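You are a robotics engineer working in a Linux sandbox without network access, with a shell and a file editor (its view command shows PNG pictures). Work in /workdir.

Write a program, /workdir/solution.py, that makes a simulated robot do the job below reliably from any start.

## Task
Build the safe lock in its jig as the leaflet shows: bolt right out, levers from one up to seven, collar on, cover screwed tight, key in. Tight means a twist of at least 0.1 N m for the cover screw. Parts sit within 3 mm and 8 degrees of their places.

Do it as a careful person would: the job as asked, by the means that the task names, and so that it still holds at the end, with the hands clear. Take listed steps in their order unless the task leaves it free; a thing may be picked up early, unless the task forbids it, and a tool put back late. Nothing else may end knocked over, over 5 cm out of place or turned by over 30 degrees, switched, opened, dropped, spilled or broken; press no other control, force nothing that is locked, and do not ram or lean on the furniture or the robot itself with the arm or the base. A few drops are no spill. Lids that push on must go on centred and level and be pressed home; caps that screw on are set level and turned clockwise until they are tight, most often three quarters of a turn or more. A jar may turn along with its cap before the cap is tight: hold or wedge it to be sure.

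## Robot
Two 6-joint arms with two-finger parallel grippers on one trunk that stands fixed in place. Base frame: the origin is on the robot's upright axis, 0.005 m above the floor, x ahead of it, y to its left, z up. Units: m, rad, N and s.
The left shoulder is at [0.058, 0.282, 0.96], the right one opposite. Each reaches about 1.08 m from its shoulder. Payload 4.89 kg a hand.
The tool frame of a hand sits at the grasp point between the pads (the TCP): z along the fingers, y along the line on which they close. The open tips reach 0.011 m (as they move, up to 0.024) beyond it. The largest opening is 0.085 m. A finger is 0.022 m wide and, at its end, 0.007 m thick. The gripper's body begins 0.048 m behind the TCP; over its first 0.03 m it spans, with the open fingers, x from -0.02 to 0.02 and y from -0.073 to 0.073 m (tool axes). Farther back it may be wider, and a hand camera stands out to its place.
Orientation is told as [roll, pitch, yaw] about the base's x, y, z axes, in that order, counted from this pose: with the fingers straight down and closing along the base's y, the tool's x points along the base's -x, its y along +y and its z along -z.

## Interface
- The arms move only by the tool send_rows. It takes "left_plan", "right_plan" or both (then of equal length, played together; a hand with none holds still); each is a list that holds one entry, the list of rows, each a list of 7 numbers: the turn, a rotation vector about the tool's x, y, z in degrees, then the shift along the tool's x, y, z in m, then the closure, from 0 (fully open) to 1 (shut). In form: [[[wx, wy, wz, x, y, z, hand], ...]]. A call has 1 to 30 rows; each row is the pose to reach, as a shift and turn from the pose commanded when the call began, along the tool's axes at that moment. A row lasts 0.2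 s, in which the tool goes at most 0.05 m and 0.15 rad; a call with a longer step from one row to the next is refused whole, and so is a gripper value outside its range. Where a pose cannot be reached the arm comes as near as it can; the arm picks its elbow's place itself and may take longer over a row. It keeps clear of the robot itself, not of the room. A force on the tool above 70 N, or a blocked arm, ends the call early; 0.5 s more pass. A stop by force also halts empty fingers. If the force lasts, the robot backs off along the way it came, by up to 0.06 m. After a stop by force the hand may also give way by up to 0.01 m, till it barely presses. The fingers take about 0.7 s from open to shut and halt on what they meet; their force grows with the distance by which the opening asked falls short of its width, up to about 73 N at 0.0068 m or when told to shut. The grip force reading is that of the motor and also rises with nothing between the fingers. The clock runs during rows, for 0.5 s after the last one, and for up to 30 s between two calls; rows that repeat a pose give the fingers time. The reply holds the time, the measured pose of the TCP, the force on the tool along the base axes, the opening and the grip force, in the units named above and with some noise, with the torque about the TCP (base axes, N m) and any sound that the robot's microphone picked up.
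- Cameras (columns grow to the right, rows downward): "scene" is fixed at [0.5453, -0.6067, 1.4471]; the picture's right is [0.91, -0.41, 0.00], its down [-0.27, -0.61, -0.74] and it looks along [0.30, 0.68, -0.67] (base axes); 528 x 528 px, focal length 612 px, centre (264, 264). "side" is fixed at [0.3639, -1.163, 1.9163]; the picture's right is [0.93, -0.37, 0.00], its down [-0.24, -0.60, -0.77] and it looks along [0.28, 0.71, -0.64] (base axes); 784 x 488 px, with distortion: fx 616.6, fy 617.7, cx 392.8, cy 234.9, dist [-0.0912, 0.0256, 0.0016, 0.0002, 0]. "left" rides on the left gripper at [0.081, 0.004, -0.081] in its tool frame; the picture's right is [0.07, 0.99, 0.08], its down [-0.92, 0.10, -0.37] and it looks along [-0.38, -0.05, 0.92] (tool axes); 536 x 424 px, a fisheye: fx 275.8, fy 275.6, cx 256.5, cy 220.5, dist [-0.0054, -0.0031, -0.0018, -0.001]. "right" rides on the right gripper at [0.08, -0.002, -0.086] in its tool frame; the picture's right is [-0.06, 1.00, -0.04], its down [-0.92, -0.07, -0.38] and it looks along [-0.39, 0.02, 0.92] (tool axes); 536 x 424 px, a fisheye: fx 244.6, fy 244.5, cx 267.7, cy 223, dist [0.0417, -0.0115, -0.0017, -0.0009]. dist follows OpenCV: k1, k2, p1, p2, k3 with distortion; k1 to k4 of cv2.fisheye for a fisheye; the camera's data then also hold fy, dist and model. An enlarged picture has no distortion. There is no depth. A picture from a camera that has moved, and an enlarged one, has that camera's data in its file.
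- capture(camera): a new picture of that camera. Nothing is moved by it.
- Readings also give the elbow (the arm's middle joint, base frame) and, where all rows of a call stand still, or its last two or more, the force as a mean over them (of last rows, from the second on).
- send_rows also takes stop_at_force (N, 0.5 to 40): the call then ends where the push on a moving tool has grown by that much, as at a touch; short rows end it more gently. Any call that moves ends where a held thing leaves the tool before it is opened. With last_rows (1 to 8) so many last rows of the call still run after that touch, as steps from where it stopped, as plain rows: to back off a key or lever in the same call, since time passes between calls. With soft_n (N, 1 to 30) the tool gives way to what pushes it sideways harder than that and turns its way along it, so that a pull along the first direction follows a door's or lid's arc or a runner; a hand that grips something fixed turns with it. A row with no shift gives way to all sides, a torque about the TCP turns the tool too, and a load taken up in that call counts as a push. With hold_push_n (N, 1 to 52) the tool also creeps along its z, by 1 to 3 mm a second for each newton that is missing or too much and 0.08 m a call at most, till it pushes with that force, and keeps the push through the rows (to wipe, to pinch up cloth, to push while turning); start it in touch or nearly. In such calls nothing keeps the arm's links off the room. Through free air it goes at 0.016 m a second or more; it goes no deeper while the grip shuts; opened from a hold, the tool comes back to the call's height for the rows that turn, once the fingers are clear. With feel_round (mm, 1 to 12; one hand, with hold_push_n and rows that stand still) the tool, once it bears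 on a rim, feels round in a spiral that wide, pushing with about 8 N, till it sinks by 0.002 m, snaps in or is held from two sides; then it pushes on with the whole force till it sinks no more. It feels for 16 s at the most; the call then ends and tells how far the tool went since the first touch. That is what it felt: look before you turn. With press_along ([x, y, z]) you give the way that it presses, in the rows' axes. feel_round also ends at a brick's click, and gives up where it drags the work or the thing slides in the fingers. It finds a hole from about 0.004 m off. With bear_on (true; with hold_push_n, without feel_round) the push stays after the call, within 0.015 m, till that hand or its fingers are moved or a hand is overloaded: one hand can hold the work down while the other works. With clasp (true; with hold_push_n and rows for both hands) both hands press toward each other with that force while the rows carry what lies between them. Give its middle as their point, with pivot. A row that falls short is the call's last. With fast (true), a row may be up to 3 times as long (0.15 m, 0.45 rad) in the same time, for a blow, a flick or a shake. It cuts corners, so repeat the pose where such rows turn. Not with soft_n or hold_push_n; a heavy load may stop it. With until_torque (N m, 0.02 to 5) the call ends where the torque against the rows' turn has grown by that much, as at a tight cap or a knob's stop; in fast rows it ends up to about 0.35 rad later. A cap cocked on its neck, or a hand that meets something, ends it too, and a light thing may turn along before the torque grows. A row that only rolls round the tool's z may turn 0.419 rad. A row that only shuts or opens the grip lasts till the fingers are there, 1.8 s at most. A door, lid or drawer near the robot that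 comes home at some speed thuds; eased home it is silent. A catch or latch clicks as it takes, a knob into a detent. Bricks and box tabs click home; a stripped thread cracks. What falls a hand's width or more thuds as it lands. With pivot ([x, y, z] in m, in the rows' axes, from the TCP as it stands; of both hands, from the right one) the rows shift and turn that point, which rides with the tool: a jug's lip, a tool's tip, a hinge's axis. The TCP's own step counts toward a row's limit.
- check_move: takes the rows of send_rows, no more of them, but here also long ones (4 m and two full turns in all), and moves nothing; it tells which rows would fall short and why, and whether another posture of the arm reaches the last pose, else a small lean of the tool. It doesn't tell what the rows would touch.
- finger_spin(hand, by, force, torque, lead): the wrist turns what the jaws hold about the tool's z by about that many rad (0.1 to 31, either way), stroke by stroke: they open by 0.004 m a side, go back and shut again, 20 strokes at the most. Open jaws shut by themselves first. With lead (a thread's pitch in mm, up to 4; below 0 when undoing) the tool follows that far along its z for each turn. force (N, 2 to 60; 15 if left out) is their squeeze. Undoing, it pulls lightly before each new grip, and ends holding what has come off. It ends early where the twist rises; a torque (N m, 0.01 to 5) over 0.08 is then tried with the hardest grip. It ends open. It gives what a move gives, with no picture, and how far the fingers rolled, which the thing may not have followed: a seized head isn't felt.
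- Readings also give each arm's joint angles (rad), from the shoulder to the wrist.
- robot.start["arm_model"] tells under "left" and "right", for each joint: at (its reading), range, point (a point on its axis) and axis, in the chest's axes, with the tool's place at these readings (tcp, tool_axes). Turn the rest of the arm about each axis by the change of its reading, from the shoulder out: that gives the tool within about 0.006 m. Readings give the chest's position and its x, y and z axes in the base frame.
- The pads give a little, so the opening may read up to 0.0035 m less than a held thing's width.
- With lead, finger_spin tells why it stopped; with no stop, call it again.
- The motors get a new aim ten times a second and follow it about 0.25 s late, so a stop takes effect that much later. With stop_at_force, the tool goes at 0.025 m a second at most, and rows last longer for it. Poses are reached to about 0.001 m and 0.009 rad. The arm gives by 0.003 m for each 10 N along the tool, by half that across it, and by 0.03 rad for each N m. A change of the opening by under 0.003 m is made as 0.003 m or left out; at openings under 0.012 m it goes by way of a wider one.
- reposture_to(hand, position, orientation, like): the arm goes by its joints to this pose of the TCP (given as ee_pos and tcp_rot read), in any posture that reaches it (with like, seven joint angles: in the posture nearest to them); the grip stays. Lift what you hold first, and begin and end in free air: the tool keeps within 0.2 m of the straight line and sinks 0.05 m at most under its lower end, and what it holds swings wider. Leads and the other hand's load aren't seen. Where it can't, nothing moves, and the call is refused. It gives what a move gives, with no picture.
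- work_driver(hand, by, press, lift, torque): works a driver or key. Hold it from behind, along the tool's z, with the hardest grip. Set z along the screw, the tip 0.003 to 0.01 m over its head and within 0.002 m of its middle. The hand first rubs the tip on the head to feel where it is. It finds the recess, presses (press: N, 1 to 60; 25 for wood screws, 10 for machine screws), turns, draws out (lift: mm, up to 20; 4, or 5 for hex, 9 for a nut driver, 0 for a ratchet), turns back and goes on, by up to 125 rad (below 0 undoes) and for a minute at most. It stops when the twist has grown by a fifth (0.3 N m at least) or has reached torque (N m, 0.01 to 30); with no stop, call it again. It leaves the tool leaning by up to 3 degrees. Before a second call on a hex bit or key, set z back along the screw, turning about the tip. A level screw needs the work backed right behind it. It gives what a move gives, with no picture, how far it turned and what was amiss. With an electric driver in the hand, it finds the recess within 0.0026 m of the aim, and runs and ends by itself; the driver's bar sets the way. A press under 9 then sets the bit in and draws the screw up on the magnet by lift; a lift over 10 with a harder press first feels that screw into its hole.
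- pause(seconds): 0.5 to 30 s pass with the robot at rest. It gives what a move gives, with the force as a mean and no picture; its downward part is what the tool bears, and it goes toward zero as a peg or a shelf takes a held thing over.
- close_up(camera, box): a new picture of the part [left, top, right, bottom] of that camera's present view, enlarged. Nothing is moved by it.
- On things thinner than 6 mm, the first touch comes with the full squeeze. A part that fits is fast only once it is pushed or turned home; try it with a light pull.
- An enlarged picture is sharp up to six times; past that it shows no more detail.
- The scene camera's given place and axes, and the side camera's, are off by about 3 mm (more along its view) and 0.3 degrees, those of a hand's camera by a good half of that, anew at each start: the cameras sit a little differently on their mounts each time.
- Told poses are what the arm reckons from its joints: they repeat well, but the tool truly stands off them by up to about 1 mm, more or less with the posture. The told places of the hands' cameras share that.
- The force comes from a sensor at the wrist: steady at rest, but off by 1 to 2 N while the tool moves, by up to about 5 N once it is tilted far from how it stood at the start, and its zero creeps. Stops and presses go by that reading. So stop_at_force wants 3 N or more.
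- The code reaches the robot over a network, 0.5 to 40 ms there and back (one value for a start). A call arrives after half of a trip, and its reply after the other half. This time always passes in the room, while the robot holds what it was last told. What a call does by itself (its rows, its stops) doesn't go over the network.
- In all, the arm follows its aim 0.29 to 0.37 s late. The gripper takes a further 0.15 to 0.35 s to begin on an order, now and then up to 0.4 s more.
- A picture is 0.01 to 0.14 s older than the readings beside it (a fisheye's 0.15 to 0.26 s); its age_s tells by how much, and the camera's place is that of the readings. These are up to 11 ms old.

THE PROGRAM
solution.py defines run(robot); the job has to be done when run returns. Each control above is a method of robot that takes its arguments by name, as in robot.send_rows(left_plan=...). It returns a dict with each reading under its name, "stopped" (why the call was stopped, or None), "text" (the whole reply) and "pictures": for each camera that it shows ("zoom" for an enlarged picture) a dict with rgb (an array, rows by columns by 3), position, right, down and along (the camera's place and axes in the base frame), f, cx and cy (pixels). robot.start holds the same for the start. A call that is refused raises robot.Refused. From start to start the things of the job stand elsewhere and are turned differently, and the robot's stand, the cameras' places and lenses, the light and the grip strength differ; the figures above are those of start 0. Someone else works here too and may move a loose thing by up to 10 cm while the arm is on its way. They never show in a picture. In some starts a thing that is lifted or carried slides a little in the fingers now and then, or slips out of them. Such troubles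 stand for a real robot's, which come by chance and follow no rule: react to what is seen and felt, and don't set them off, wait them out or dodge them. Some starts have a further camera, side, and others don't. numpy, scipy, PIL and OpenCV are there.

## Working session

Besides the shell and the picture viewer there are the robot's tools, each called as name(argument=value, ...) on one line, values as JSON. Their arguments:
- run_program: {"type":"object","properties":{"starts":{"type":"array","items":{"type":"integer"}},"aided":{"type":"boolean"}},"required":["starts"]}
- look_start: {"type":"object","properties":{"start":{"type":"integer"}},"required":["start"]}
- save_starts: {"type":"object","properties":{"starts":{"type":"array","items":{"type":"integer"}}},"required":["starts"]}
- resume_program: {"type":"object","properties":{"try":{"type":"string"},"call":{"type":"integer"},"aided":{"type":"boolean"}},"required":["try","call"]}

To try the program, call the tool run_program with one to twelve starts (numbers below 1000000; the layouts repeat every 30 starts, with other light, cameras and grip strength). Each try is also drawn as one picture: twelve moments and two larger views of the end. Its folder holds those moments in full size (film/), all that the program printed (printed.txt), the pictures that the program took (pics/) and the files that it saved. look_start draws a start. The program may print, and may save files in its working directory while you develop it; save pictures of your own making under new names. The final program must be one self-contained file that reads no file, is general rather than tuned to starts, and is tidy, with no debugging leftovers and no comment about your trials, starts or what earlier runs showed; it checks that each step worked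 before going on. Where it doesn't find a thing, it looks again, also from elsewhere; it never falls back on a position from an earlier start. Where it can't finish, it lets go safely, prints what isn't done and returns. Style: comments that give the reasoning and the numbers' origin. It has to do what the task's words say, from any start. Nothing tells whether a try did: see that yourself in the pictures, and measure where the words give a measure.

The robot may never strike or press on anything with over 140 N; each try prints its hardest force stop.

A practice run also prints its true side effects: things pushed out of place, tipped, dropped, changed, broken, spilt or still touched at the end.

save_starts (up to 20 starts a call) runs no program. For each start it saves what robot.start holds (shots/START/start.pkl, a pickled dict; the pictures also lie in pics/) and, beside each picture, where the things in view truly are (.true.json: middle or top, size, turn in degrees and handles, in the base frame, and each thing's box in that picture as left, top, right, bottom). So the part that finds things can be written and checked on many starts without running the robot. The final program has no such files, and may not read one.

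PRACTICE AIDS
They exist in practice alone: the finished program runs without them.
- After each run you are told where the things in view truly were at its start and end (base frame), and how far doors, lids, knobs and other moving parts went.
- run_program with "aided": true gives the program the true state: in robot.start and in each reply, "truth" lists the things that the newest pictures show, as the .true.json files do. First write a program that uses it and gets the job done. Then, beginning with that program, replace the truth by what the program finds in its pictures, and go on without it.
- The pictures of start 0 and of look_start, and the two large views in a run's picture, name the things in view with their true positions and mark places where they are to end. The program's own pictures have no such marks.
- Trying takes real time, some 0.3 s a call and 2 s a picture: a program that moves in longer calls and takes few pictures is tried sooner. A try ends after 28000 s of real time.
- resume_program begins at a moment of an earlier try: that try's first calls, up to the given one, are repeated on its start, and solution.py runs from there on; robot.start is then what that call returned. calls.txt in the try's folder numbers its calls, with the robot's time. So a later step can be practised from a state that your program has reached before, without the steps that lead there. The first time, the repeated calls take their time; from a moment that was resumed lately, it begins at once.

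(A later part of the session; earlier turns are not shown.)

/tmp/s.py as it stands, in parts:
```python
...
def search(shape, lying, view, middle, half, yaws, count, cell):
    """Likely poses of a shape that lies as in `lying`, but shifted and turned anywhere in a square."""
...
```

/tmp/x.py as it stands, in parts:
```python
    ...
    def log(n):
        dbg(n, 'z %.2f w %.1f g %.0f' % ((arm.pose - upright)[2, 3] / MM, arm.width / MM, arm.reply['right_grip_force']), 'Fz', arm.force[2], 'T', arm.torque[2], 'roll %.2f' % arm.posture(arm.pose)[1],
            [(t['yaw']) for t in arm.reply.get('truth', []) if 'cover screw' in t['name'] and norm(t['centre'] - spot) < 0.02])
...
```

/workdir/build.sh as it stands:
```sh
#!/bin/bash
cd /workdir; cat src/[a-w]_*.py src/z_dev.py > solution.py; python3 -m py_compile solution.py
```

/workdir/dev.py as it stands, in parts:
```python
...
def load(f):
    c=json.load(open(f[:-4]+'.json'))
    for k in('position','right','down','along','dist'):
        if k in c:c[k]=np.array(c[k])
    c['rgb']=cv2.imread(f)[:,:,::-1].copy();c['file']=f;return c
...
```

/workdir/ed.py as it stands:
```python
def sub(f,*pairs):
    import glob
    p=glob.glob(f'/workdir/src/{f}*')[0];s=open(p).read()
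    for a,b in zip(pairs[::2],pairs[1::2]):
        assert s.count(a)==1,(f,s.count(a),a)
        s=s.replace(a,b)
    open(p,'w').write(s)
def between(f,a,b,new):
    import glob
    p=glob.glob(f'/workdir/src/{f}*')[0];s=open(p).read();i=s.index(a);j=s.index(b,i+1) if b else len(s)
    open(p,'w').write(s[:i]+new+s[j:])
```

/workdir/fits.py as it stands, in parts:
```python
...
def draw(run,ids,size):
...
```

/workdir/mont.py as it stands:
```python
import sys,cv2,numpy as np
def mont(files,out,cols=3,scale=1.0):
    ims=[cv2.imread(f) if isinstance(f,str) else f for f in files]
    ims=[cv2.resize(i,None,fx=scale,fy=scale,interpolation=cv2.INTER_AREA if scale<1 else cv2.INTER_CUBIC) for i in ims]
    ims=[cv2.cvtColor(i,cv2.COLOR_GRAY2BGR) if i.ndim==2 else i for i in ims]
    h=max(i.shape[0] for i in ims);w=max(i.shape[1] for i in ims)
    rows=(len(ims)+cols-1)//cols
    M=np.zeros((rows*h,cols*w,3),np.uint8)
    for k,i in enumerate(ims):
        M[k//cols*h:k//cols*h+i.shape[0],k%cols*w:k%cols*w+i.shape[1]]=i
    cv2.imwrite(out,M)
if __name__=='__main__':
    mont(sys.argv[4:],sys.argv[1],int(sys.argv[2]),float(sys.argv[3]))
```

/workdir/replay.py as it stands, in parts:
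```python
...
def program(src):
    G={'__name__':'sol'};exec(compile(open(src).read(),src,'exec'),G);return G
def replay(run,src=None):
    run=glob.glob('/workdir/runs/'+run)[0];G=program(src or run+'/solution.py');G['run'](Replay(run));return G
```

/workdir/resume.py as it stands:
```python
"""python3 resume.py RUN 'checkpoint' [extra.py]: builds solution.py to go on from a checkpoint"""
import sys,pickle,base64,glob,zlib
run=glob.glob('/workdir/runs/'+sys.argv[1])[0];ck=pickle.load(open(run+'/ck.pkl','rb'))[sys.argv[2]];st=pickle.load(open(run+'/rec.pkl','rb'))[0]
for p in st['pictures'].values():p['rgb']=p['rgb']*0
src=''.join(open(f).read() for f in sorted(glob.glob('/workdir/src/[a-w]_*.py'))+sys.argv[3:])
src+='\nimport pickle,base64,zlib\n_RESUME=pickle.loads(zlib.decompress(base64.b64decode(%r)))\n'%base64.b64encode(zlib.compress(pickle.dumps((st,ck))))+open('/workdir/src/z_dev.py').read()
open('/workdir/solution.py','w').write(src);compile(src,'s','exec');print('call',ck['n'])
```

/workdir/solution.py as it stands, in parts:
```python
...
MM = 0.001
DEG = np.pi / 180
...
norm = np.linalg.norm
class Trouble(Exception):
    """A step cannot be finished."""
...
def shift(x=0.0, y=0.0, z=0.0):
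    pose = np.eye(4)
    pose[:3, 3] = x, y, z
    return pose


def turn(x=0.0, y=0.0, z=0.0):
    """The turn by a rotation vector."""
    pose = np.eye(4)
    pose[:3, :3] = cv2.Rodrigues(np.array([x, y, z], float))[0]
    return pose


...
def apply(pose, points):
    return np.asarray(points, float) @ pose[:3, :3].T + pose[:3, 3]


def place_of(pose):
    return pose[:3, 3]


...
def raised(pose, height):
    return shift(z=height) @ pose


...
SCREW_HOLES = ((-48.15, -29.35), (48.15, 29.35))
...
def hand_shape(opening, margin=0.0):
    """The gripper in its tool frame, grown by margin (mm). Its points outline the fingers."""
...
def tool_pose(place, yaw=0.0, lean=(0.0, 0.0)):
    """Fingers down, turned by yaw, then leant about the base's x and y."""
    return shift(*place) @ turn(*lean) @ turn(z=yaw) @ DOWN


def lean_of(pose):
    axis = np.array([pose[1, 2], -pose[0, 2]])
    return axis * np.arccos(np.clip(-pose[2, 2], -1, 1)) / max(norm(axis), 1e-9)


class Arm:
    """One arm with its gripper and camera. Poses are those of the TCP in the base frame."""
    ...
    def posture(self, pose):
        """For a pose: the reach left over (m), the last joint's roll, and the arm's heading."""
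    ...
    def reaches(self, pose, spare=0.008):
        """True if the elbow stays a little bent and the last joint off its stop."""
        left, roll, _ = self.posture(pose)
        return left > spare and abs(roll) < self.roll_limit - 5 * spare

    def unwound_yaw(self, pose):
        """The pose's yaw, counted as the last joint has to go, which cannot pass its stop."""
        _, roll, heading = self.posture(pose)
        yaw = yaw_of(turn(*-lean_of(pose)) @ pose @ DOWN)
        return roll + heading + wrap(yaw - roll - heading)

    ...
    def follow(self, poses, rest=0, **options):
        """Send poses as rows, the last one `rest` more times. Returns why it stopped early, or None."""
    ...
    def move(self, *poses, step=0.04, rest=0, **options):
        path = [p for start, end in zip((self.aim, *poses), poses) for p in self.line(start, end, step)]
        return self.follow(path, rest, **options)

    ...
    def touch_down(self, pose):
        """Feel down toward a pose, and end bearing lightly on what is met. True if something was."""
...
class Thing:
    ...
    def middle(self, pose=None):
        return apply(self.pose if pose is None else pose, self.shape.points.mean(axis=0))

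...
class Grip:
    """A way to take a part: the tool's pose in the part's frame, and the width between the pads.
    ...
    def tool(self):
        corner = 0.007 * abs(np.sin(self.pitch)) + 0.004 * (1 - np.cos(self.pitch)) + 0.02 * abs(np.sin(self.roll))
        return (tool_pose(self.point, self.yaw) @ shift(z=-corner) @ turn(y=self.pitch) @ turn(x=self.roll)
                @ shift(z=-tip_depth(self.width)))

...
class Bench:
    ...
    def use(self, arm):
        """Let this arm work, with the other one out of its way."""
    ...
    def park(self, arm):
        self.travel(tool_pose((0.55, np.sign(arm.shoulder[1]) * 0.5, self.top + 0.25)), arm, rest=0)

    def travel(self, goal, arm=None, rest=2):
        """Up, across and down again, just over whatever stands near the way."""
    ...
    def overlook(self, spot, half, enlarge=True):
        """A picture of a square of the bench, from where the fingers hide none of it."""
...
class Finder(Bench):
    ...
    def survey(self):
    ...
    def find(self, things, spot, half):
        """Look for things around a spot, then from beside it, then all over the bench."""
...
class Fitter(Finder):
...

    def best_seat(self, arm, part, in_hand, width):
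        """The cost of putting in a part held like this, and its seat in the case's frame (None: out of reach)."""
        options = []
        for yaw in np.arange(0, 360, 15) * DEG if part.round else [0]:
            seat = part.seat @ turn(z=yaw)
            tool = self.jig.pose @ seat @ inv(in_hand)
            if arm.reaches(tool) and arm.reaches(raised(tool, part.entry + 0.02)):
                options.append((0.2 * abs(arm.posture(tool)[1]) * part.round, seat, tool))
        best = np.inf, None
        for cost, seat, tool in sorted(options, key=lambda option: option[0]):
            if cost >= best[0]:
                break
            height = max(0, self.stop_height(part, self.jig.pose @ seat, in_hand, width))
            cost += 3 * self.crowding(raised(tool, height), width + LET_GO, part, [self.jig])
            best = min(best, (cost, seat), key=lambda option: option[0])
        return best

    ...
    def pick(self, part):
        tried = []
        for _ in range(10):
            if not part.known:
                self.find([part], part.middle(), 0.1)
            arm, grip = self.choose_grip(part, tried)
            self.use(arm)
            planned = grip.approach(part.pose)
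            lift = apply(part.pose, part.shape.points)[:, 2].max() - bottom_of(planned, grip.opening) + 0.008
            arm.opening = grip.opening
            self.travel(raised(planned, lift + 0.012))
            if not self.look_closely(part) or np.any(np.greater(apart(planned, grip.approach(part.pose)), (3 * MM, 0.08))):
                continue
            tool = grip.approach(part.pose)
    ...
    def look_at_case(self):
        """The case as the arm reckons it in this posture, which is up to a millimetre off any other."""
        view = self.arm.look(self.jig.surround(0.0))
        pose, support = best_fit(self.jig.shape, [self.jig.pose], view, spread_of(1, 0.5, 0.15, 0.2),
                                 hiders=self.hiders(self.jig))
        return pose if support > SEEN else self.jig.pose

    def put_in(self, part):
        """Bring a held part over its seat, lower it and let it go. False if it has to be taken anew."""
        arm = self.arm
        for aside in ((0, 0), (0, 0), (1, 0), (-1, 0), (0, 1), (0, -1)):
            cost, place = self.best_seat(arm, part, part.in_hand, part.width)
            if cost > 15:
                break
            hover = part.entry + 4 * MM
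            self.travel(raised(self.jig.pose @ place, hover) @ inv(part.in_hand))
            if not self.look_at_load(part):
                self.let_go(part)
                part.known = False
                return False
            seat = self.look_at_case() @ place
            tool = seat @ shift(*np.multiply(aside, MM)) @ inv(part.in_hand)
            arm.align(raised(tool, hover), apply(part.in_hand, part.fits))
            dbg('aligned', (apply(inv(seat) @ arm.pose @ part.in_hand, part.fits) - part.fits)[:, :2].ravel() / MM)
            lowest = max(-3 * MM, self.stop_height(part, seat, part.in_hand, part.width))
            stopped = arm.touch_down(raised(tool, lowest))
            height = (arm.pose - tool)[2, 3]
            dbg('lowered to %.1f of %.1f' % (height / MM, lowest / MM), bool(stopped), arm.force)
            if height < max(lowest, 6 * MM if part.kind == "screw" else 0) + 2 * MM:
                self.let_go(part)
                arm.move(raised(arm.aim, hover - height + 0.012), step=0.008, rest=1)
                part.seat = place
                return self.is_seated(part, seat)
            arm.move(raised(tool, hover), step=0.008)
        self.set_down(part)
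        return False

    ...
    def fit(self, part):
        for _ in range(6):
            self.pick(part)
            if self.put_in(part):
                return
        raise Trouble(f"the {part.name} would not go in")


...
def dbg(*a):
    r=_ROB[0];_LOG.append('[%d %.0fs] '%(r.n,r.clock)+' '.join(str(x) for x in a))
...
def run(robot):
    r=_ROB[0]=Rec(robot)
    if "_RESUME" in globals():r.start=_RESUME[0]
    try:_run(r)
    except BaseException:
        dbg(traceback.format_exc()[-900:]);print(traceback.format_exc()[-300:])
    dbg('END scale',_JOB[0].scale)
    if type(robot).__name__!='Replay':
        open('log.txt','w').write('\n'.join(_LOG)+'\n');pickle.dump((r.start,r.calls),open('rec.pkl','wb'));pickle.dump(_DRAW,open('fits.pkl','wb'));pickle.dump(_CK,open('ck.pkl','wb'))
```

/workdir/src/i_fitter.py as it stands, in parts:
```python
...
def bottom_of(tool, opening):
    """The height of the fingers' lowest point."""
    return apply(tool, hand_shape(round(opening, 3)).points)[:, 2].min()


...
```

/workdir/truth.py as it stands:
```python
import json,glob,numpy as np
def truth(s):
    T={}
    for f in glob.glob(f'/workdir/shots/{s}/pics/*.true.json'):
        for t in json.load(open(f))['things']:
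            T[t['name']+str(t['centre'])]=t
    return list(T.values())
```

```bash
cd /workdir
./build.sh; python3 - <<'E'
from replay import *
from truth import truth
G=program('solution.py');globals().update(G)
for s in range(20):
    st=pickle.load(open(f'shots/{s}/start.pkl','rb'));r=type('R',(),{'start':st});A=[Arm(r,'left'),Arm(r,'right')]
    T=truth(s);c=[t for t in T if 'collar' in t['name']][0];case=shift(*c['centre'][:2],.776)@turn(z=c['yaw']*DEG)@shift(.195,-.0533)
    print(s,(place_of(case)[:2]*1e3).round(),[[int(1e3*a.posture(tool_pose(apply(case,(h[0]*MM,h[1]*MM,.027))))[0]) for a in A] for h in SCREW_HOLES],end='; ')
E
```

```text
0 [834. -22.] [[79, 52], [-17, 49]]; 1 [851. -53.] [[48, 50], [-47, 47]]; 2 [850. 139.] [[130, -46], [36, -48]]; 3 [865.  16.] [[70, 10], [-27, 0]]; 4 [837. -81.] [[46, 76], [-51, 69]]; 5 [ 907. -110.] [[-29, 24], [-125, 12]]; 6 [863. -18.] [[55, 26], [-41, 18]]; 7 [853.   6.] [[73, 18], [-18, 22]]; 8 [854. -72.] [[35, 55], [-59, 52]]; 9 [837. -56.] [[63, 71], [-40, 53]]; 10 [847.  11.] [[80, 20], [-10, 27]]; 11 [828.  67.] [[127, 15], [26, 5]]; 12 [840. -12.] [[78, 42], [-17, 38]]; 13 [883. -76.] [[10, 36], [-89, 20]]; 14 [819. -42.] [[79, 70], [-13, 74]]; 15 [835. -35.] [[74, 63], [-28, 46]]; 16 [848. -51.] [[51, 51], [-43, 49]]; 17 [850. -51.] [[52, 55], [-47, 43]]; 18 [834.  76.] [[122, 0], [28, 1]]; 19 [815. -61.] [[76, 89], [-23, 79]]; 
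```

```bash
cd /workdir && cat > src/k_screws.py <<'E'


PITCH = 1.0 * MM
TIGHT = 0.15  # N m: the 0.1 asked for, and more than twice the sensor's noise on top


class Builder(Fitter):
    """Screwing the cover down, with the fingers: at full grip the pads carry about 0.25 N m on a head."""

    def plan_strokes(self, spot, width):
        """The arm, its grip, and the yaws between which it can turn a screw, the larger first.

        An upright hand has nearly a whole turn. Farther away it has to lean, and has less.
        """
        for pitch in np.array([0, 5, 8, 12, 18]) * DEG:
            # A leaning pad takes the head near its lower corner.
            grip = Grip(np.zeros(3), 0.0, width, 0, pitch).tool @ shift(x=-6 * MM * bool(pitch))
            options = []
            for arm in (self.arm, self.left, self.right):
                yaws = arm.posture(shift(*spot) @ grip)[2] + np.arange(-2.8, 2.81, 0.1)
                able = [arm.reaches(shift(*spot) @ turn(z=yaw) @ grip) for yaw in yaws]
                for ok, run in itertools.groupby(zip(able, yaws), key=lambda pair: pair[0]):
                    run = [yaw for _, yaw in run]
                    options.append((ok * len(run), arm, run[-1], run[0]))
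            count, arm, first, last = max(options, key=lambda option: option[0])
            if count > 15:
                return arm, grip, first, last
        raise Trouble("a screw is out of reach")

    def swing(self, spot, angle, **options):
        """Turn the hand clockwise about the vertical through a spot."""
        arm = self.arm
        if norm(lean_of(arm.aim)) < 2 * DEG:  # a pure roll may have longer rows
            rows = [arm.aim @ turn(z=a) for a in np.linspace(0, angle, int(abs(angle) / 0.3) + 2)[1:]]
        else:
            rows = [shift(*spot) @ turn(z=-a) @ shift(*-spot) @ arm.aim
                    for a in np.linspace(0, angle, int(abs(angle) / 0.135) + 2)[1:]]
        return arm.follow(rows, **options)

    def tighten(self, screw):
        """Run a screw down stroke by stroke, until the wrist feels it tight.

        The seated head stands only 4 mm high: tips over 1.3 mm from the cover slide off it, and
        tips that the thread draws onto the cover rub and feign tightness. So the cover's height
        is felt first, and each stroke ends before the gap is used up.
        """
        width = 10.2 * self.unit
        spot = apply(self.jig.pose @ screw.seat, (0, 0, screw.entry))
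        arm, grip, first, last = self.plan_strokes(spot, width)
        dbg('strokes', arm.side, lean_of(grip), first, last)
        self.use(arm)
        arm.opening = width + 4 * MM
        self.travel(raised(shift(*spot) @ turn(z=(first + last) / 2) @ grip, 0.018))
        spot = apply(self.look_at_case() @ screw.seat, (0, 0, screw.entry))
        start = shift(*spot) @ turn(z=first) @ grip
        self.swing(spot, (last - first) / 2)
        arm.move(raised(start, 0.018), rest=2)
        if not arm.touch_down(raised(start, -0.004)) or abs((arm.pose - start)[2, 3]) > 2.5 * MM:
            raise Trouble(f"the cover was not felt beside {screw.name}")
        start[2, 3] = arm.pose[2, 3]

        height, turned = 1.0 * MM, 0.0
        for _ in range(60):
            arm.move(raised(start, 3 * MM), raised(start, height), step=0.004)
            arm.grip(0.0)
            gap, yaw = (arm.pose - start)[2, 3], arm.unwound_yaw(arm.pose)
            twist = 0.0
            if arm.width < width - 2 * MM:
                height -= 0.3 * MM
            else:
                height += 0.5 * (1.0 * MM - gap)
                stroke = np.clip(2 * np.pi * (gap - 0.1 * MM) / PITCH, 0.6, first - last)
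                self.swing(spot, stroke, until_torque=0.12)
                if yaw - arm.unwound_yaw(arm.pose) < min(stroke - 0.7, 1.5):
                    twist = self.wring(spot)
                turned += yaw - arm.unwound_yaw(arm.pose)
            dbg('stroke gap %.2f>%.2f w %.1f g %.0f turned %.2f twist %.2f' % (gap / MM, (arm.pose - start)[2, 3] / MM, arm.width / MM, arm.reply[arm.side + '_grip_force'], turned / 2 / np.pi, twist), arm.force)
            arm.grip(width + 4 * MM)
            if twist > TIGHT or turned > 24 * np.pi:
                break
            self.swing(spot, arm.unwound_yaw(arm.aim) - first)
        arm.move(raised(arm.aim, 0.018), step=0.008, rest=2)
        if twist <= TIGHT:
            raise Trouble(f"{screw.name} did not come tight")

    def wring(self, spot):
        """Turn on in small steps until the pads slip. Returns the twist that they held (N m)."""
        twists = [0.0]
        while len(twists) < 6 and max(twists) < 0.35:
            self.swing(spot, 0.12)
            twists.append(self.arm.torque[2])
        dbg('wring', np.array(twists))
        return np.mean(sorted(twists)[-2:])


def run(robot):
    job = Builder(robot)
    job.survey()
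    for part in job.parts[:-1]:
        job.fit(part)
    for screw in job.screws:
        job.tighten(screw)
    job.fit(job.key)
    job.park(job.arm)
E
python3 - <<'E'
from ed import *
sub('i_','def best_seat(self, arm, part, in_hand, width):','def best_seat(self, arm, part, in_hand, width, spare=0.01):','if arm.reaches(tool) and arm.reaches(raised(tool, part.entry + 0.02)):','if arm.reaches(tool, spare) and arm.reaches(raised(tool, part.entry + 0.02), spare):','part.in_hand, part.width)\n            if cost > 15','part.in_hand, part.width, spare=0.002)\n            if cost > 15')
sub('z_',"print(traceback.format_exc()[-300:])","print(repr(sys.exc_info()[1]))")
sub('i_',"            if not part.known:\n                self.find([part], part.middle(), 0.1)","            if not part.known:\n                if part.width: self.overlook(part.middle(), .1); raise Trouble('DROP ' + part.name)\n                self.find([part], part.middle(), 0.1)")
E
./build.sh; grep -h '!!' runs/009*/log.txt | cut -c1-200; python3 - <<'E'
from replay import *
G=program('solution.py');globals().update(G)
g=Grip(np.zeros(3),0.0,.0102,0,8*DEG).tool@shift(x=-.006);p=apply(g,hand_shape(.01).points);print(p[p[:,2].argmin()]*1e3)
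E
```

```text
[92 179s]    !! send_rows ['stopped in row 1 (left hand): the held thing left the tool; the commanded pose is now the measured one']
[12.49 -5.   -0.74]
```

```bash
cd /workdir && python3 - <<'E'
from ed import *
sub('k_','shift(x=-6 * MM * bool(pitch))\n','shift(x=6 * MM * bool(pitch))\n            grip = raised(grip, -bottom_of(grip, width))\n')
E
./build.sh
```

```text
(no output)
```

run_program(starts=[30,2,3,4,6,7,9,10,11,12], aided=true)

```text
start 30: the program ran to its end; ended at 692 s after 375 calls; force stops 0; side effects: none; picture: runs/012_start30/film.png
truly, at the start (base frame, m): red marked lever middle [0.839, 0.174, 0.755], turned -79.0 degrees; white marked lever middle [0.797, 0.279, 0.755], turned 90.0 degrees; green marked lever middle [0.792, 0.175, 0.755], turned -96.0 degrees; yellow marked lever middle [0.849, 0.266, 0.755], turned -88.0 degrees; blue marked lever middle [0.727, 0.183, 0.755], turned 84.0 degrees; orange marked lever middle [0.905, 0.256, 0.755], turned -82.0 degrees; black marked lever middle [0.74, 0.256, 0.755], turned -88.0 degrees; lever collar middle [0.897, 0.17, 0.755], turned -93.0 degrees; lock bolt middle [0.623, -0.166, 0.747], turned -91.0 degrees; lock cover middle [0.761, -0.227, 0.743], turned -150.0 degrees; safe key middle [0.902, -0.196, 0.786], turned -93.0 degrees; cover screw middle [0.896, -0.24, 0.764], turned -93.0 degrees; cover screw middle [0.894, -0.285, 0.764], turned -93.0 degrees; stubby screwdriver middle [0.83, -0.376, 0.752], turned -51.0 degrees
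truly, at the end (base frame, m): red marked lever middle [0.839, -0.012, 0.755], turned -93.0 degrees; white marked lever middle [0.838, -0.012, 0.758], turned -94.0 degrees; green marked lever middle [0.841, -0.012, 0.76], turned -93.0 degrees; yellow marked lever middle [0.84, -0.011, 0.763], turned -93.0 degrees; blue marked lever middle [0.841, -0.012, 0.765], turned -93.0 degrees; orange marked lever middle [0.839, -0.011, 0.768], turned -93.0 degrees; black marked lever middle [0.841, -0.011, 0.77], turned -93.0 degrees; lever collar middle [0.842, 0.014, 0.773], turned -37.0 degrees; lock bolt middle [0.84, -0.038, 0.763], turned -93.0 degrees; lock cover middle [0.833, -0.021, 0.784], turned -93.0 degrees; safe key middle [0.811, -0.02, 0.796], turned -94.0 degrees; cover screw middle [0.806, 0.03, 0.775], turned 8.0 degrees; cover screw middle [0.861, -0.073, 0.775], turned 92.0 degrees; stubby screwdriver middle [0.83, -0.376, 0.752], turned -51.0 degrees

start 2: the program ran to its end; ended at 333 s after 222 calls; force stops 0; side effects: none; picture: runs/012_start2/film.png
truly, at the start (base frame, m): red marked lever middle [0.774, 0.35, 0.751], turned -98.0 degrees; white marked lever middle [0.819, 0.433, 0.751], turned -85.0 degrees; green marked lever middle [0.765, 0.424, 0.751], turned -91.0 degrees; yellow marked lever middle [0.715, 0.416, 0.751], turned -80.0 degrees; blue marked lever middle [0.878, 0.438, 0.751], turned -86.0 degrees; orange marked lever middle [0.823, 0.334, 0.751], turned -82.0 degrees; black marked lever middle [0.718, 0.324, 0.751], turned -85.0 degrees; lever collar middle [0.886, 0.338, 0.752], turned -85.0 degrees; lock bolt middle [0.725, -0.045, 0.744], turned -68.0 degrees; lock cover middle [0.847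, -0.086, 0.739], turned 96.0 degrees; safe key middle [0.941, -0.026, 0.782], turned -85.0 degrees; cover screw middle [0.941, -0.069, 0.76], turned -85.0 degrees; cover screw middle [0.944, -0.112, 0.76], turned -85.0 degrees
truly, at the end (base frame, m): red marked lever middle [0.854, 0.149, 0.752], turned -85.0 degrees; white marked lever middle [0.852, 0.149, 0.754], turned -85.0 degrees; green marked lever middle [0.854, 0.15, 0.756], turned -86.0 degrees; yellow marked lever middle [0.853, 0.15, 0.759], turned -85.0 degrees; blue marked lever middle [0.854, 0.15, 0.761], turned -85.0 degrees; orange marked lever middle [0.853, 0.15, 0.763], turned -86.0 degrees; black marked lever middle [0.762, 0.256, 0.743], turned -96.0 degrees; lever collar middle [0.886, 0.338, 0.752], turned -85.0 degrees; lock bolt middle [0.857, 0.124, 0.759], turned -85.0 degrees; lock cover middle [0.847, -0.086, 0.739], turned 96.0 degrees; safe key middle [0.941, -0.026, 0.782], turned -85.0 degrees; cover screw middle [0.941, -0.069, 0.76], turned -85.0 degrees; cover screw middle [0.944, -0.112, 0.76], turned -85.0 degrees; leaflet middle [1.138, 0.194, 0.864], turned -67.0 degrees; stubby screwdriver middle [0.831, -0.254, 0.748], turned -9.0 degrees
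Trouble('DROP lever 7')

start 3: the program ran to its end; ended at 494 s after 282 calls; force stops 1, the hardest at 92 N; side effects: none; picture: runs/012_start3/film.png
truly, at the start (base frame, m): red marked lever middle [0.797, 0.21, 0.76], turned -88.0 degrees; white marked lever middle [0.736, 0.31, 0.76], turned 83.0 degrees; green marked lever middle [0.852, 0.216, 0.76], turned -91.0 degrees; yellow marked lever middle [0.795, 0.316, 0.76], turned 93.0 degrees; blue marked lever middle [0.909, 0.288, 0.76], turned -90.0 degrees; orange marked lever middle [0.855, 0.291, 0.76], turned -91.0 degrees; black marked lever middle [0.739, 0.208, 0.76], turned -86.0 degrees; lever collar middle [0.911, 0.213, 0.761], turned -88.0 degrees; lock bolt middle [0.664, -0.215, 0.753], turned -82.0 degrees; lock cover middle [0.757, -0.185, 0.749], turned -67.0 degrees; safe key middle [0.945, -0.151, 0.792], turned -88.0 degrees; cover screw middle [0.943, -0.196, 0.77], turned -88.0 degrees; cover screw middle [0.944, -0.241, 0.77], turned -88.0 degrees
truly, at the end (base frame, m): red marked lever middle [0.869, 0.027, 0.761], turned -88.0 degrees; white marked lever middle [0.867, 0.027, 0.764], turned -88.0 degrees; green marked lever middle [0.87, 0.027, 0.766], turned -88.0 degrees; yellow marked lever middle [0.868, 0.027, 0.769], turned -88.0 degrees; blue marked lever middle [0.869, 0.027, 0.771], turned -88.0 degrees; orange marked lever middle [0.868, 0.027, 0.773], turned -88.0 degrees; black marked lever middle [0.869, 0.027, 0.776], turned -88.0 degrees; lever collar middle [0.869, 0.052, 0.779], turned 120.0 degrees; lock bolt middle [0.87, 0.001, 0.769], turned -88.0 degrees; lock cover middle [0.862, 0.017, 0.79], turned -89.0 degrees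; safe key middle [0.945, -0.151, 0.792], turned -88.0 degrees; cover screw middle [0.831, 0.066, 0.781], turned 9.0 degrees; cover screw middle [0.894, -0.032, 0.787], turned -163.0 degrees; leaflet middle [1.12, -0.095, 0.87], turned -78.0 degrees; stubby screwdriver middle [0.783, -0.359, 0.758], turned -63.0 degrees
Trouble('a screw is out of reach')

start 4: the program ran to its end; ended at 772 s after 385 calls; force stops 0; side effects: none; picture: runs/012_start4/film.png
truly, at the start (base frame, m): red marked lever middle [0.911, 0.206, 0.767], turned -94.0 degrees; white marked lever middle [0.792, 0.204, 0.767], turned -104.0 degrees; green marked lever middle [0.738, 0.125, 0.767], turned 88.0 degrees; yellow marked lever middle [0.794, 0.13, 0.767], turned 80.0 degrees; blue marked lever middle [0.747, 0.201, 0.767], turned 89.0 degrees; orange marked lever middle [0.852, 0.214, 0.767], turned -94.0 degrees; black marked lever middle [0.845, 0.127, 0.767], turned 95.0 degrees; lever collar middle [0.904, 0.11, 0.768], turned -94.0 degrees; lock bolt middle [0.615, -0.221, 0.759], turned 88.0 degrees; lock cover middle [0.751, -0.273, 0.755], turned 53.0 degrees; safe key middle [0.903, -0.258, 0.797], turned -94.0 degrees; stubby screwdriver middle [0.903, -0.424, 0.763], turned -10.0 degrees
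truly, at the end (base frame, m): red marked lever middle [0.842, -0.072, 0.767], turned -94.0 degrees; white marked lever middle [0.84, -0.071, 0.769], turned -94.0 degrees; green marked lever middle [0.844, -0.072, 0.772], turned -94.0 degrees; yellow marked lever middle [0.842, -0.072, 0.774], turned -95.0 degrees; blue marked lever middle [0.843, -0.072, 0.776], turned -94.0 degrees; orange marked lever middle [0.842, -0.071, 0.779], turned -94.0 degrees; black marked lever middle [0.843, -0.072, 0.781], turned -94.0 degrees; lever collar middle [0.845, -0.047, 0.784], turned -159.0 degrees; lock bolt middle [0.842, -0.098, 0.775], turned -94.0 degrees; lock cover middle [0.836, -0.081, 0.795], turned -94.0 degrees; safe key middle [0.814, -0.079, 0.807], turned -96.0 degrees; stubby screwdriver middle [0.903, -0.424, 0.763], turned -10.0 degrees

start 6: the program ran to its end; ended at 725 s after 375 calls; force stops 0; side effects: none; picture: runs/012_start6/film.png
truly, at the start (base frame, m): red marked lever middle [0.804, 0.176, 0.763], turned -81.0 degrees; white marked lever middle [0.857, 0.273, 0.763], turned -85.0 degrees; green marked lever middle [0.857, 0.198, 0.763], turned -77.0 degrees; yellow marked lever middle [0.746, 0.266, 0.763], turned -94.0 degrees; blue marked lever middle [0.757, 0.192, 0.763], turned -100.0 degrees; orange marked lever middle [0.81, 0.268, 0.763], turned -81.0 degrees; black marked lever middle [0.916, 0.259, 0.763], turned -93.0 degrees; lever collar middle [0.92, 0.176, 0.764], turned -91.0 degrees; lock bolt middle [0.71, -0.218, 0.756], turned 66.0 degrees; lock cover middle [0.833, -0.246, 0.751], turned -65.0 degrees; safe key middle [0.941, -0.189, 0.795], turned -91.0 degrees; cover screw middle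 [0.937, -0.234, 0.773], turned -91.0 degrees; cover screw middle [0.936, -0.279, 0.773], turned -91.0 degrees
truly, at the end (base frame, m): red marked lever middle [0.871, -0.008, 0.764], turned -91.0 degrees; white marked lever middle [0.869, -0.008, 0.766], turned -90.0 degrees; green marked lever middle [0.872, -0.008, 0.769], turned -91.0 degrees; yellow marked lever middle [0.87, -0.008, 0.771], turned -91.0 degrees; blue marked lever middle [0.872, -0.008, 0.774], turned -90.0 degrees; orange marked lever middle [0.87, -0.008, 0.776], turned -90.0 degrees; black marked lever middle [0.871, -0.008, 0.779], turned -91.0 degrees; lever collar middle [0.872, 0.017, 0.782], turned 119.0 degrees; lock bolt middle [0.872, -0.035, 0.772], turned -91.0 degrees; lock cover middle [0.863, -0.018, 0.793], turned -91.0 degrees; safe key middle [0.841, -0.018, 0.805], turned -92.0 degrees; cover screw middle [0.894, -0.068, 0.784], turned 60.0 degrees; cover screw middle [0.835, 0.032, 0.784], turned 74.0 degrees; stubby screwdriver middle [0.8, -0.433, 0.76], turned 70.0 degrees

start 7: the program ran to its end; ended at 301 s after 175 calls; force stops 0; side effects: none; picture: runs/012_start7/film.png
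truly, at the start (base frame, m): red marked lever middle [0.928, 0.28, 0.75], turned -92.0 degrees; white marked lever middle [0.873, 0.293, 0.75], turned -96.0 degrees; green marked lever middle [0.761, 0.229, 0.75], turned 76.0 degrees; yellow marked lever middle [0.762, 0.31, 0.75], turned -95.0 degrees; blue marked lever middle [0.817, 0.293, 0.75], turned -91.0 degrees; orange marked lever middle [0.804, 0.208, 0.75], turned -85.0 degrees; black marked lever middle [0.867, 0.215, 0.75], turned 82.0 degrees; lever collar middle [0.923, 0.196, 0.751], turned -95.0 degrees; lock bolt middle [0.687, -0.078, 0.743], turned -134.0 degrees; lock cover middle [0.834, -0.164, 0.738], turned -99.0 degrees; safe key middle [0.917, -0.171, 0.781], turned -95.0 degrees; cover screw middle [0.909, -0.215, 0.759], turned -95.0 degrees; cover screw middle [0.905, -0.259, 0.759], turned -95.0 degrees; stubby screwdriver middle [0.804, -0.355, 0.747], turned -25.0 degrees
truly, at the end (base frame, m): red marked lever middle [0.86, 0.016, 0.75], turned -94.0 degrees; white marked lever middle [0.858, 0.016, 0.753], turned -94.0 degrees; green marked lever middle [0.861, 0.015, 0.755], turned -95.0 degrees; yellow marked lever middle [0.859, 0.016, 0.758], turned -95.0 degrees; blue marked lever middle [0.861, 0.015, 0.76], turned -95.0 degrees; orange marked lever middle [0.859, 0.016, 0.762], turned -95.0 degrees; black marked lever middle [0.875, 0.123, 0.732], turned -176.0 degrees; lever collar middle [0.923, 0.196, 0.751], turned -95.0 degrees; lock bolt middle [0.858, -0.01, 0.758], turned -95.0 degrees; lock cover middle [0.834, -0.164, 0.738], turned -99.0 degrees; safe key middle [0.917, -0.171, 0.781], turned -95.0 degrees; cover screw middle [0.909, -0.215, 0.759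], turned -95.0 degrees; cover screw middle [0.905, -0.259, 0.759], turned -95.0 degrees; leaflet middle [1.066, -0.004, 0.858], turned -97.0 degrees; stubby screwdriver middle [0.804, -0.355, 0.747], turned -25.0 degrees
Trouble('DROP lever 7')

start 9: the program ran to its end; ended at 679 s after 353 calls; force stops 0; side effects: none; picture: runs/012_start9/film.png
truly, at the start (base frame, m): red marked lever middle [0.717, 0.149, 0.754], turned -102.0 degrees; white marked lever middle [0.82, 0.223, 0.754], turned -87.0 degrees; green marked lever middle [0.824, 0.138, 0.754], turned -87.0 degrees; yellow marked lever middle [0.705, 0.232, 0.754], turned -87.0 degrees; blue marked lever middle [0.874, 0.241, 0.754], turned -87.0 degrees; orange marked lever middle [0.767, 0.23, 0.754], turned -81.0 degrees; black marked lever middle [0.768, 0.143, 0.754], turned -88.0 degrees; lever collar middle [0.88, 0.142, 0.754], turned -87.0 degrees; lock bolt middle [0.662, -0.333, 0.746], turned 155.0 degrees; lock cover middle [0.827, -0.321, 0.742], turned 41.0 degrees; safe key middle [0.924, -0.224, 0.784], turned -87.0 degrees; cover screw middle [0.923, -0.267, 0.762], turned -87.0 degrees; cover screw middle [0.926, -0.31, 0.762], turned -87.0 degrees; stubby screwdriver middle [0.72, -0.438, 0.75], turned 29.0 degrees
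truly, at the end (base frame, m): red marked lever middle [0.842, -0.047, 0.754], turned -87.0 degrees; white marked lever middle [0.841, -0.046, 0.756], turned -86.0 degrees; green marked lever middle [0.844, -0.046, 0.758], turned -87.0 degrees; yellow marked lever middle [0.842, -0.046, 0.761], turned -87.0 degrees; blue marked lever middle [0.843, -0.046, 0.763], turned -87.0 degrees; orange marked lever middle [0.841, -0.046, 0.765], turned -87.0 degrees; black marked lever middle [0.843, -0.046, 0.768], turned -87.0 degrees; lever collar middle [0.842, -0.021, 0.771], turned 80.0 degrees; lock bolt middle [0.845, -0.071, 0.761], turned -87.0 degrees; lock cover middle [0.837, -0.057, 0.782], turned -87.0 degrees; safe key middle [0.816, -0.058, 0.793], turned -88.0 degrees; cover screw middle [0.805, -0.01, 0.773], turned -101.0 degrees; cover screw middle [0.869, -0.102, 0.773], turned -117.0 degrees; stubby screwdriver middle [0.72, -0.438, 0.75], turned 29.0 degrees

start 10: the program ran to its end; ended at 742 s after 380 calls; force stops 0; side effects: none; picture: runs/012_start10/film.png
truly, at the start (base frame, m): red marked lever middle [0.808, 0.224, 0.764], turned -90.0 degrees; white marked lever middle [0.864, 0.217, 0.764], turned 89.0 degrees; green marked lever middle [0.762, 0.317, 0.764], turned -96.0 degrees; yellow marked lever middle [0.814, 0.299, 0.764], turned 78.0 degrees; blue marked lever middle [0.871, 0.294, 0.764], turned 74.0 degrees; orange marked lever middle [0.931, 0.295, 0.764], turned 90.0 degrees; black marked lever middle [0.752, 0.229, 0.764], turned -95.0 degrees; lever collar middle [0.92, 0.199, 0.764], turned -96.0 degrees; lock bolt middle [0.653, -0.219, 0.757], turned 103.0 degrees; lock cover middle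 [0.776, -0.2, 0.752], turned -101.0 degrees; safe key middle [0.904, -0.166, 0.796], turned -96.0 degrees; stubby screwdriver middle [0.883, -0.371, 0.761], turned 28.0 degrees
truly, at the end (base frame, m): red marked lever middle [0.853, 0.021, 0.764], turned -97.0 degrees; white marked lever middle [0.851, 0.021, 0.767], turned -97.0 degrees; green marked lever middle [0.854, 0.021, 0.769], turned -95.0 degrees; yellow marked lever middle [0.852, 0.021, 0.772], turned -96.0 degrees; blue marked lever middle [0.853, 0.021, 0.774], turned -96.0 degrees; orange marked lever middle [0.852, 0.021, 0.777], turned -96.0 degrees; black marked lever middle [0.853, 0.021, 0.779], turned -96.0 degrees; lever collar middle [0.857, 0.046, 0.783], turned 63.0 degrees; lock bolt middle [0.851, -0.005, 0.772], turned -96.0 degrees; lock cover middle [0.845, 0.012, 0.794], turned -96.0 degrees; safe key middle [0.823, 0.014, 0.806], turned -96.0 degrees; cover screw middle [0.821, 0.064, 0.784], turned 86.0 degrees; cover screw middle [0.87, -0.041, 0.784], turned -143.0 degrees; stubby screwdriver middle [0.883, -0.371, 0.761], turned 28.0 degrees

start 11: the program ran to its end; ended at 989 s after 644 calls; force stops 4, the hardest at 70 N; side effects: none; picture: runs/012_start11/film.png
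truly, at the start (base frame, m): red marked lever middle [0.743, 0.246, 0.76], turned -95.0 degrees; white marked lever middle [0.791, 0.361, 0.76], turned -84.0 degrees; green marked lever middle [0.805, 0.276, 0.76], turned -72.0 degrees; yellow marked lever middle [0.687, 0.35, 0.76], turned -83.0 degrees; blue marked lever middle [0.849, 0.367, 0.76], turned -84.0 degrees; orange marked lever middle [0.736, 0.355, 0.76], turned -84.0 degrees; black marked lever middle [0.692, 0.25, 0.76], turned -84.0 degrees; lever collar middle [0.861, 0.267, 0.761], turned -84.0 degrees; lock bolt middle [0.671, -0.234, 0.752], turned -85.0 degrees; lock cover middle [0.789, -0.163, 0.748], turned -90.0 degrees; safe key middle [0.925, -0.096, 0.789], turned -84.0 degrees; cover screw middle [0.925, -0.138, 0.768], turned -84.0 degrees; cover screw middle [0.929, -0.18, 0.768], turned -84.0 degrees; stubby screwdriver middle [0.887, -0.3, 0.756], turned 68.0 degrees
truly, at the end (base frame, m): red marked lever middle [0.831, 0.078, 0.76], turned -84.0 degrees; white marked lever middle [0.83, 0.078, 0.762], turned -84.0 degrees; green marked lever middle [0.833, 0.078, 0.764], turned -83.0 degrees; yellow marked lever middle [0.831, 0.078, 0.767], turned -83.0 degrees; blue marked lever middle [0.832, 0.077, 0.769], turned -84.0 degrees; orange marked lever middle [0.831, 0.077, 0.771], turned -84.0 degrees; black marked lever middle [0.832, 0.077, 0.774], turned -84.0 degrees; lever collar middle [0.831, 0.102, 0.777], turned 135.0 degrees; lock bolt middle [0.836, 0.053, 0.767], turned -84.0 degrees; lock cover middle [0.827, 0.067, 0.787], turned -84.0 degrees; safe key middle [0.807, 0.065, 0.798], turned -84.0 degrees; cover screw middle [0.794, 0.111, 0.778], turned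 58.0 degrees; cover screw middle [0.86, 0.024, 0.778], turned -14.0 degrees

start 12: the program ran to its end; ended at 161 s after 87 calls; force stops 0; side effects: none; picture: runs/012_start12/film.png
truly, at the start (base frame, m): red marked lever middle [0.853, 0.28, 0.761], turned -96.0 degrees; white marked lever middle [0.849, 0.199, 0.761], turned -105.0 degrees; green marked lever middle [0.795, 0.283, 0.761], turned 93.0 degrees; yellow marked lever middle [0.9, 0.288, 0.761], turned 98.0 degrees; blue marked lever middle [0.737, 0.286, 0.761], turned 87.0 degrees; orange marked lever middle [0.737, 0.196, 0.761], turned 87.0 degrees; black marked lever middle [0.793, 0.185, 0.761], turned -96.0 degrees; lever collar middle [0.9, 0.181, 0.762], turned -92.0 degrees; lock bolt middle [0.641, -0.307, 0.753], turned 59.0 degrees; lock cover middle [0.776, -0.28, 0.749], turned -180.0 degrees; safe key middle [0.913, -0.186, 0.792], turned -92.0 degrees; cover screw middle [0.906, -0.23, 0.77], turned -92.0 degrees; cover screw middle [0.905, -0.274, 0.77], turned -92.0 degrees; stubby screwdriver middle [0.871, -0.424, 0.758], turned 63.0 degrees
truly, at the end (base frame, m): red marked lever middle [0.846, -0.002, 0.761], turned -92.0 degrees; white marked lever middle [0.903, 0.147, 0.751], turned -56.0 degrees; green marked lever middle [0.795, 0.283, 0.761], turned 93.0 degrees; yellow marked lever middle [0.9, 0.288, 0.761], turned 98.0 degrees; blue marked lever middle [0.737, 0.286, 0.761], turned 87.0 degrees; orange marked lever middle [0.737, 0.196, 0.761], turned 87.0 degrees; black marked lever middle [0.793, 0.185, 0.761], turned -96.0 degrees; lever collar middle [0.91, 0.185, 0.757], turned -103.0 degrees; lock bolt middle [0.847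, -0.029, 0.769], turned -92.0 degrees; lock cover middle [0.776, -0.28, 0.749], turned -180.0 degrees; safe key middle [0.913, -0.186, 0.792], turned -92.0 degrees; cover screw middle [0.906, -0.23, 0.77], turned -92.0 degrees; cover screw middle [0.905, -0.274, 0.77], turned -92.0 degrees; leaflet middle [1.123, -0.15, 0.877], turned -104.0 degrees; stubby screwdriver middle [0.871, -0.424, 0.758], turned 63.0 degrees
Trouble('DROP lever 2')
```

```bash
cd /workdir; cat > ev.py <<'E'
import sys,re,glob,numpy as np
for f in sorted(glob.glob('/workdir/runs/%s/log.txt'%sys.argv[1])):
    print(f.split('/')[-2])
    for l in open(f):
        l=re.sub(' +',' ',l.rstrip());show='!!' in l and 'torque grew' not in l or 'touched at' in l or 'not spotted' in l or 'REFUSED' in l or 'NOTE' in l
        nums=lambda k:np.array(re.findall(r'\[([-\d\. e]+)\]',l)[k].split(),float)
        if 'in hand' in l:show=abs(nums(0)).max()>1.3 or abs(nums(1)).max()>2.5
        if 'sup' in l and 'fit#' in l:show=float(re.search(r'sup (\S+)',l)[1])<.58
        if 'gripped' in l:show=abs(nums(0)).max()>6
        if show:print('  ',re.sub(r'; the commanded.*|\([^)]*\) ?|send_rows ','',l)[:120])
E
python3 ev.py '012*'; python3 - <<'E'
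from fits import *
ims=[]
for s in (2,7,12):
    r=f'012_start{s}';F=pickle.load(open(f'runs/{r}/fits.pkl','rb'));st,c=pickle.load(open(f'runs/{r}/rec.pkl','rb'))
    ims+=draw(r,[str(len(F)-2),'c%d'%len(c)],330);print([(t['name'],t['tilt']) for t in c[-1][2]['truth'] if t['tilt']>2])
mont(ims[::2]+ims[1::2],'v/a.png',3)
E
```

```text
012_start10
012_start11
   [21 40s] fit#10 _sp sup 0.54 moved 0.0mm 0.0deg
   [350 633s] !! ['stopped in row 3 : the force on the tool passed its limit at 70 N 
   [354 638s] !! ['stopped in row 1 : the held thing left the tool
   [377 666s] !! ['stopped in row 1 : the held thing left the tool
   [378 667s] !! ['stopped in row 1 : the held thing left the tool
   [385 675s] !! ['stopped in row 1 : the force on the tool passed its limit at 70 N 
   [388 678s] !! ['stopped in row 1 : the held thing left the tool
   [394 685s] !! ['stopped in row 1 : the held thing left the tool
   [395 686s] !! ['stopped in row 1 : the held thing left the tool
   [408 703s] !! ['stopped in row 1 : the held thing left the tool
   [409 704s] !! ['stopped in row 1 : the held thing left the tool
   [426 722s] !! ['stopped in row 1 : the held thing left the tool
   [437 734s] !! ['stopped in row 1 : the held thing left the tool
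   [466 770s] !! ['stopped in row 2 : the force on the tool passed its limit at 70 N 
   [503 811s] !! ['stopped in row 1 : the held thing left the tool
   [504 812s] !! ['stopped in row 1 : the held thing left the tool
   [510 820s] !! ['stopped in row 1 : the held thing left the tool
   [511 820s] !! ['stopped in row 1 : the held thing left the tool
   [524 837s] !! ['stopped in row 1 : the held thing left the tool
   [525 838s] !! ['stopped in row 1 : the held thing left the tool
   [533 847s] !! ['stopped in row 3 : the held thing left the tool
   [552 871s] !! ['stopped in row 2 : the held thing left the tool
   [566 885s] !! ['stopped in row 1 : the held thing left the tool
   [567 886s] !! ['stopped in row 1 : the held thing left the tool
   [573 893s] !! ['stopped in row 1 : the force on the tool passed its limit at 70 N 
   [574 894s] !! ['stopped in row 1 : the held thing left the tool
   [586 906s] !! ['stopped in row 1 : the held thing left the tool
   [587 907s] !! ['stopped in row 1 : the held thing left the tool
   [597 918s] !! ['stopped in row 1 : the held thing left the tool
   [608 932s] !! ['stopped in row 1 : the held thing left the tool
   [609 932s] !! ['stopped in row 1 : the held thing left the tool
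012_start12
   [83 156s] !! ['stopped in row 5 : the held thing left the tool
   [84 156s] fit#35 look_at_load sup 0.09 moved 0.9mm 0.5deg
012_start2
   [218 326s] !! ['stopped in row 7 : the held thing left the tool
   [219 326s] fit#70 look_at_load sup 0.16 moved 0.3mm 1.1deg
012_start3
   [277 488s] !! ['stopped in row 1 : the force on the tool passed its limit at 92 N 
012_start30
   [39 84s] fit#23 look_closely sup 0.09 moved 1.4mm 1.3deg
012_start4
012_start6
   [198 338s] fit#73 look_closely sup 0.39 moved 1.3mm 0.1deg
   [344 670s] !! ['stopped in row 16 : the held thing left the tool
012_start7
   [171 296s] !! ['stopped in row 12 : the held thing left the tool
   [172 296s] fit#62 look_at_load sup 0.16 moved 0.4mm 0.6deg
012_start9
[('black marked lever', 3)]
[('black marked lever', 180)]
[('white marked lever', 180), ('lever collar', 47)]
```

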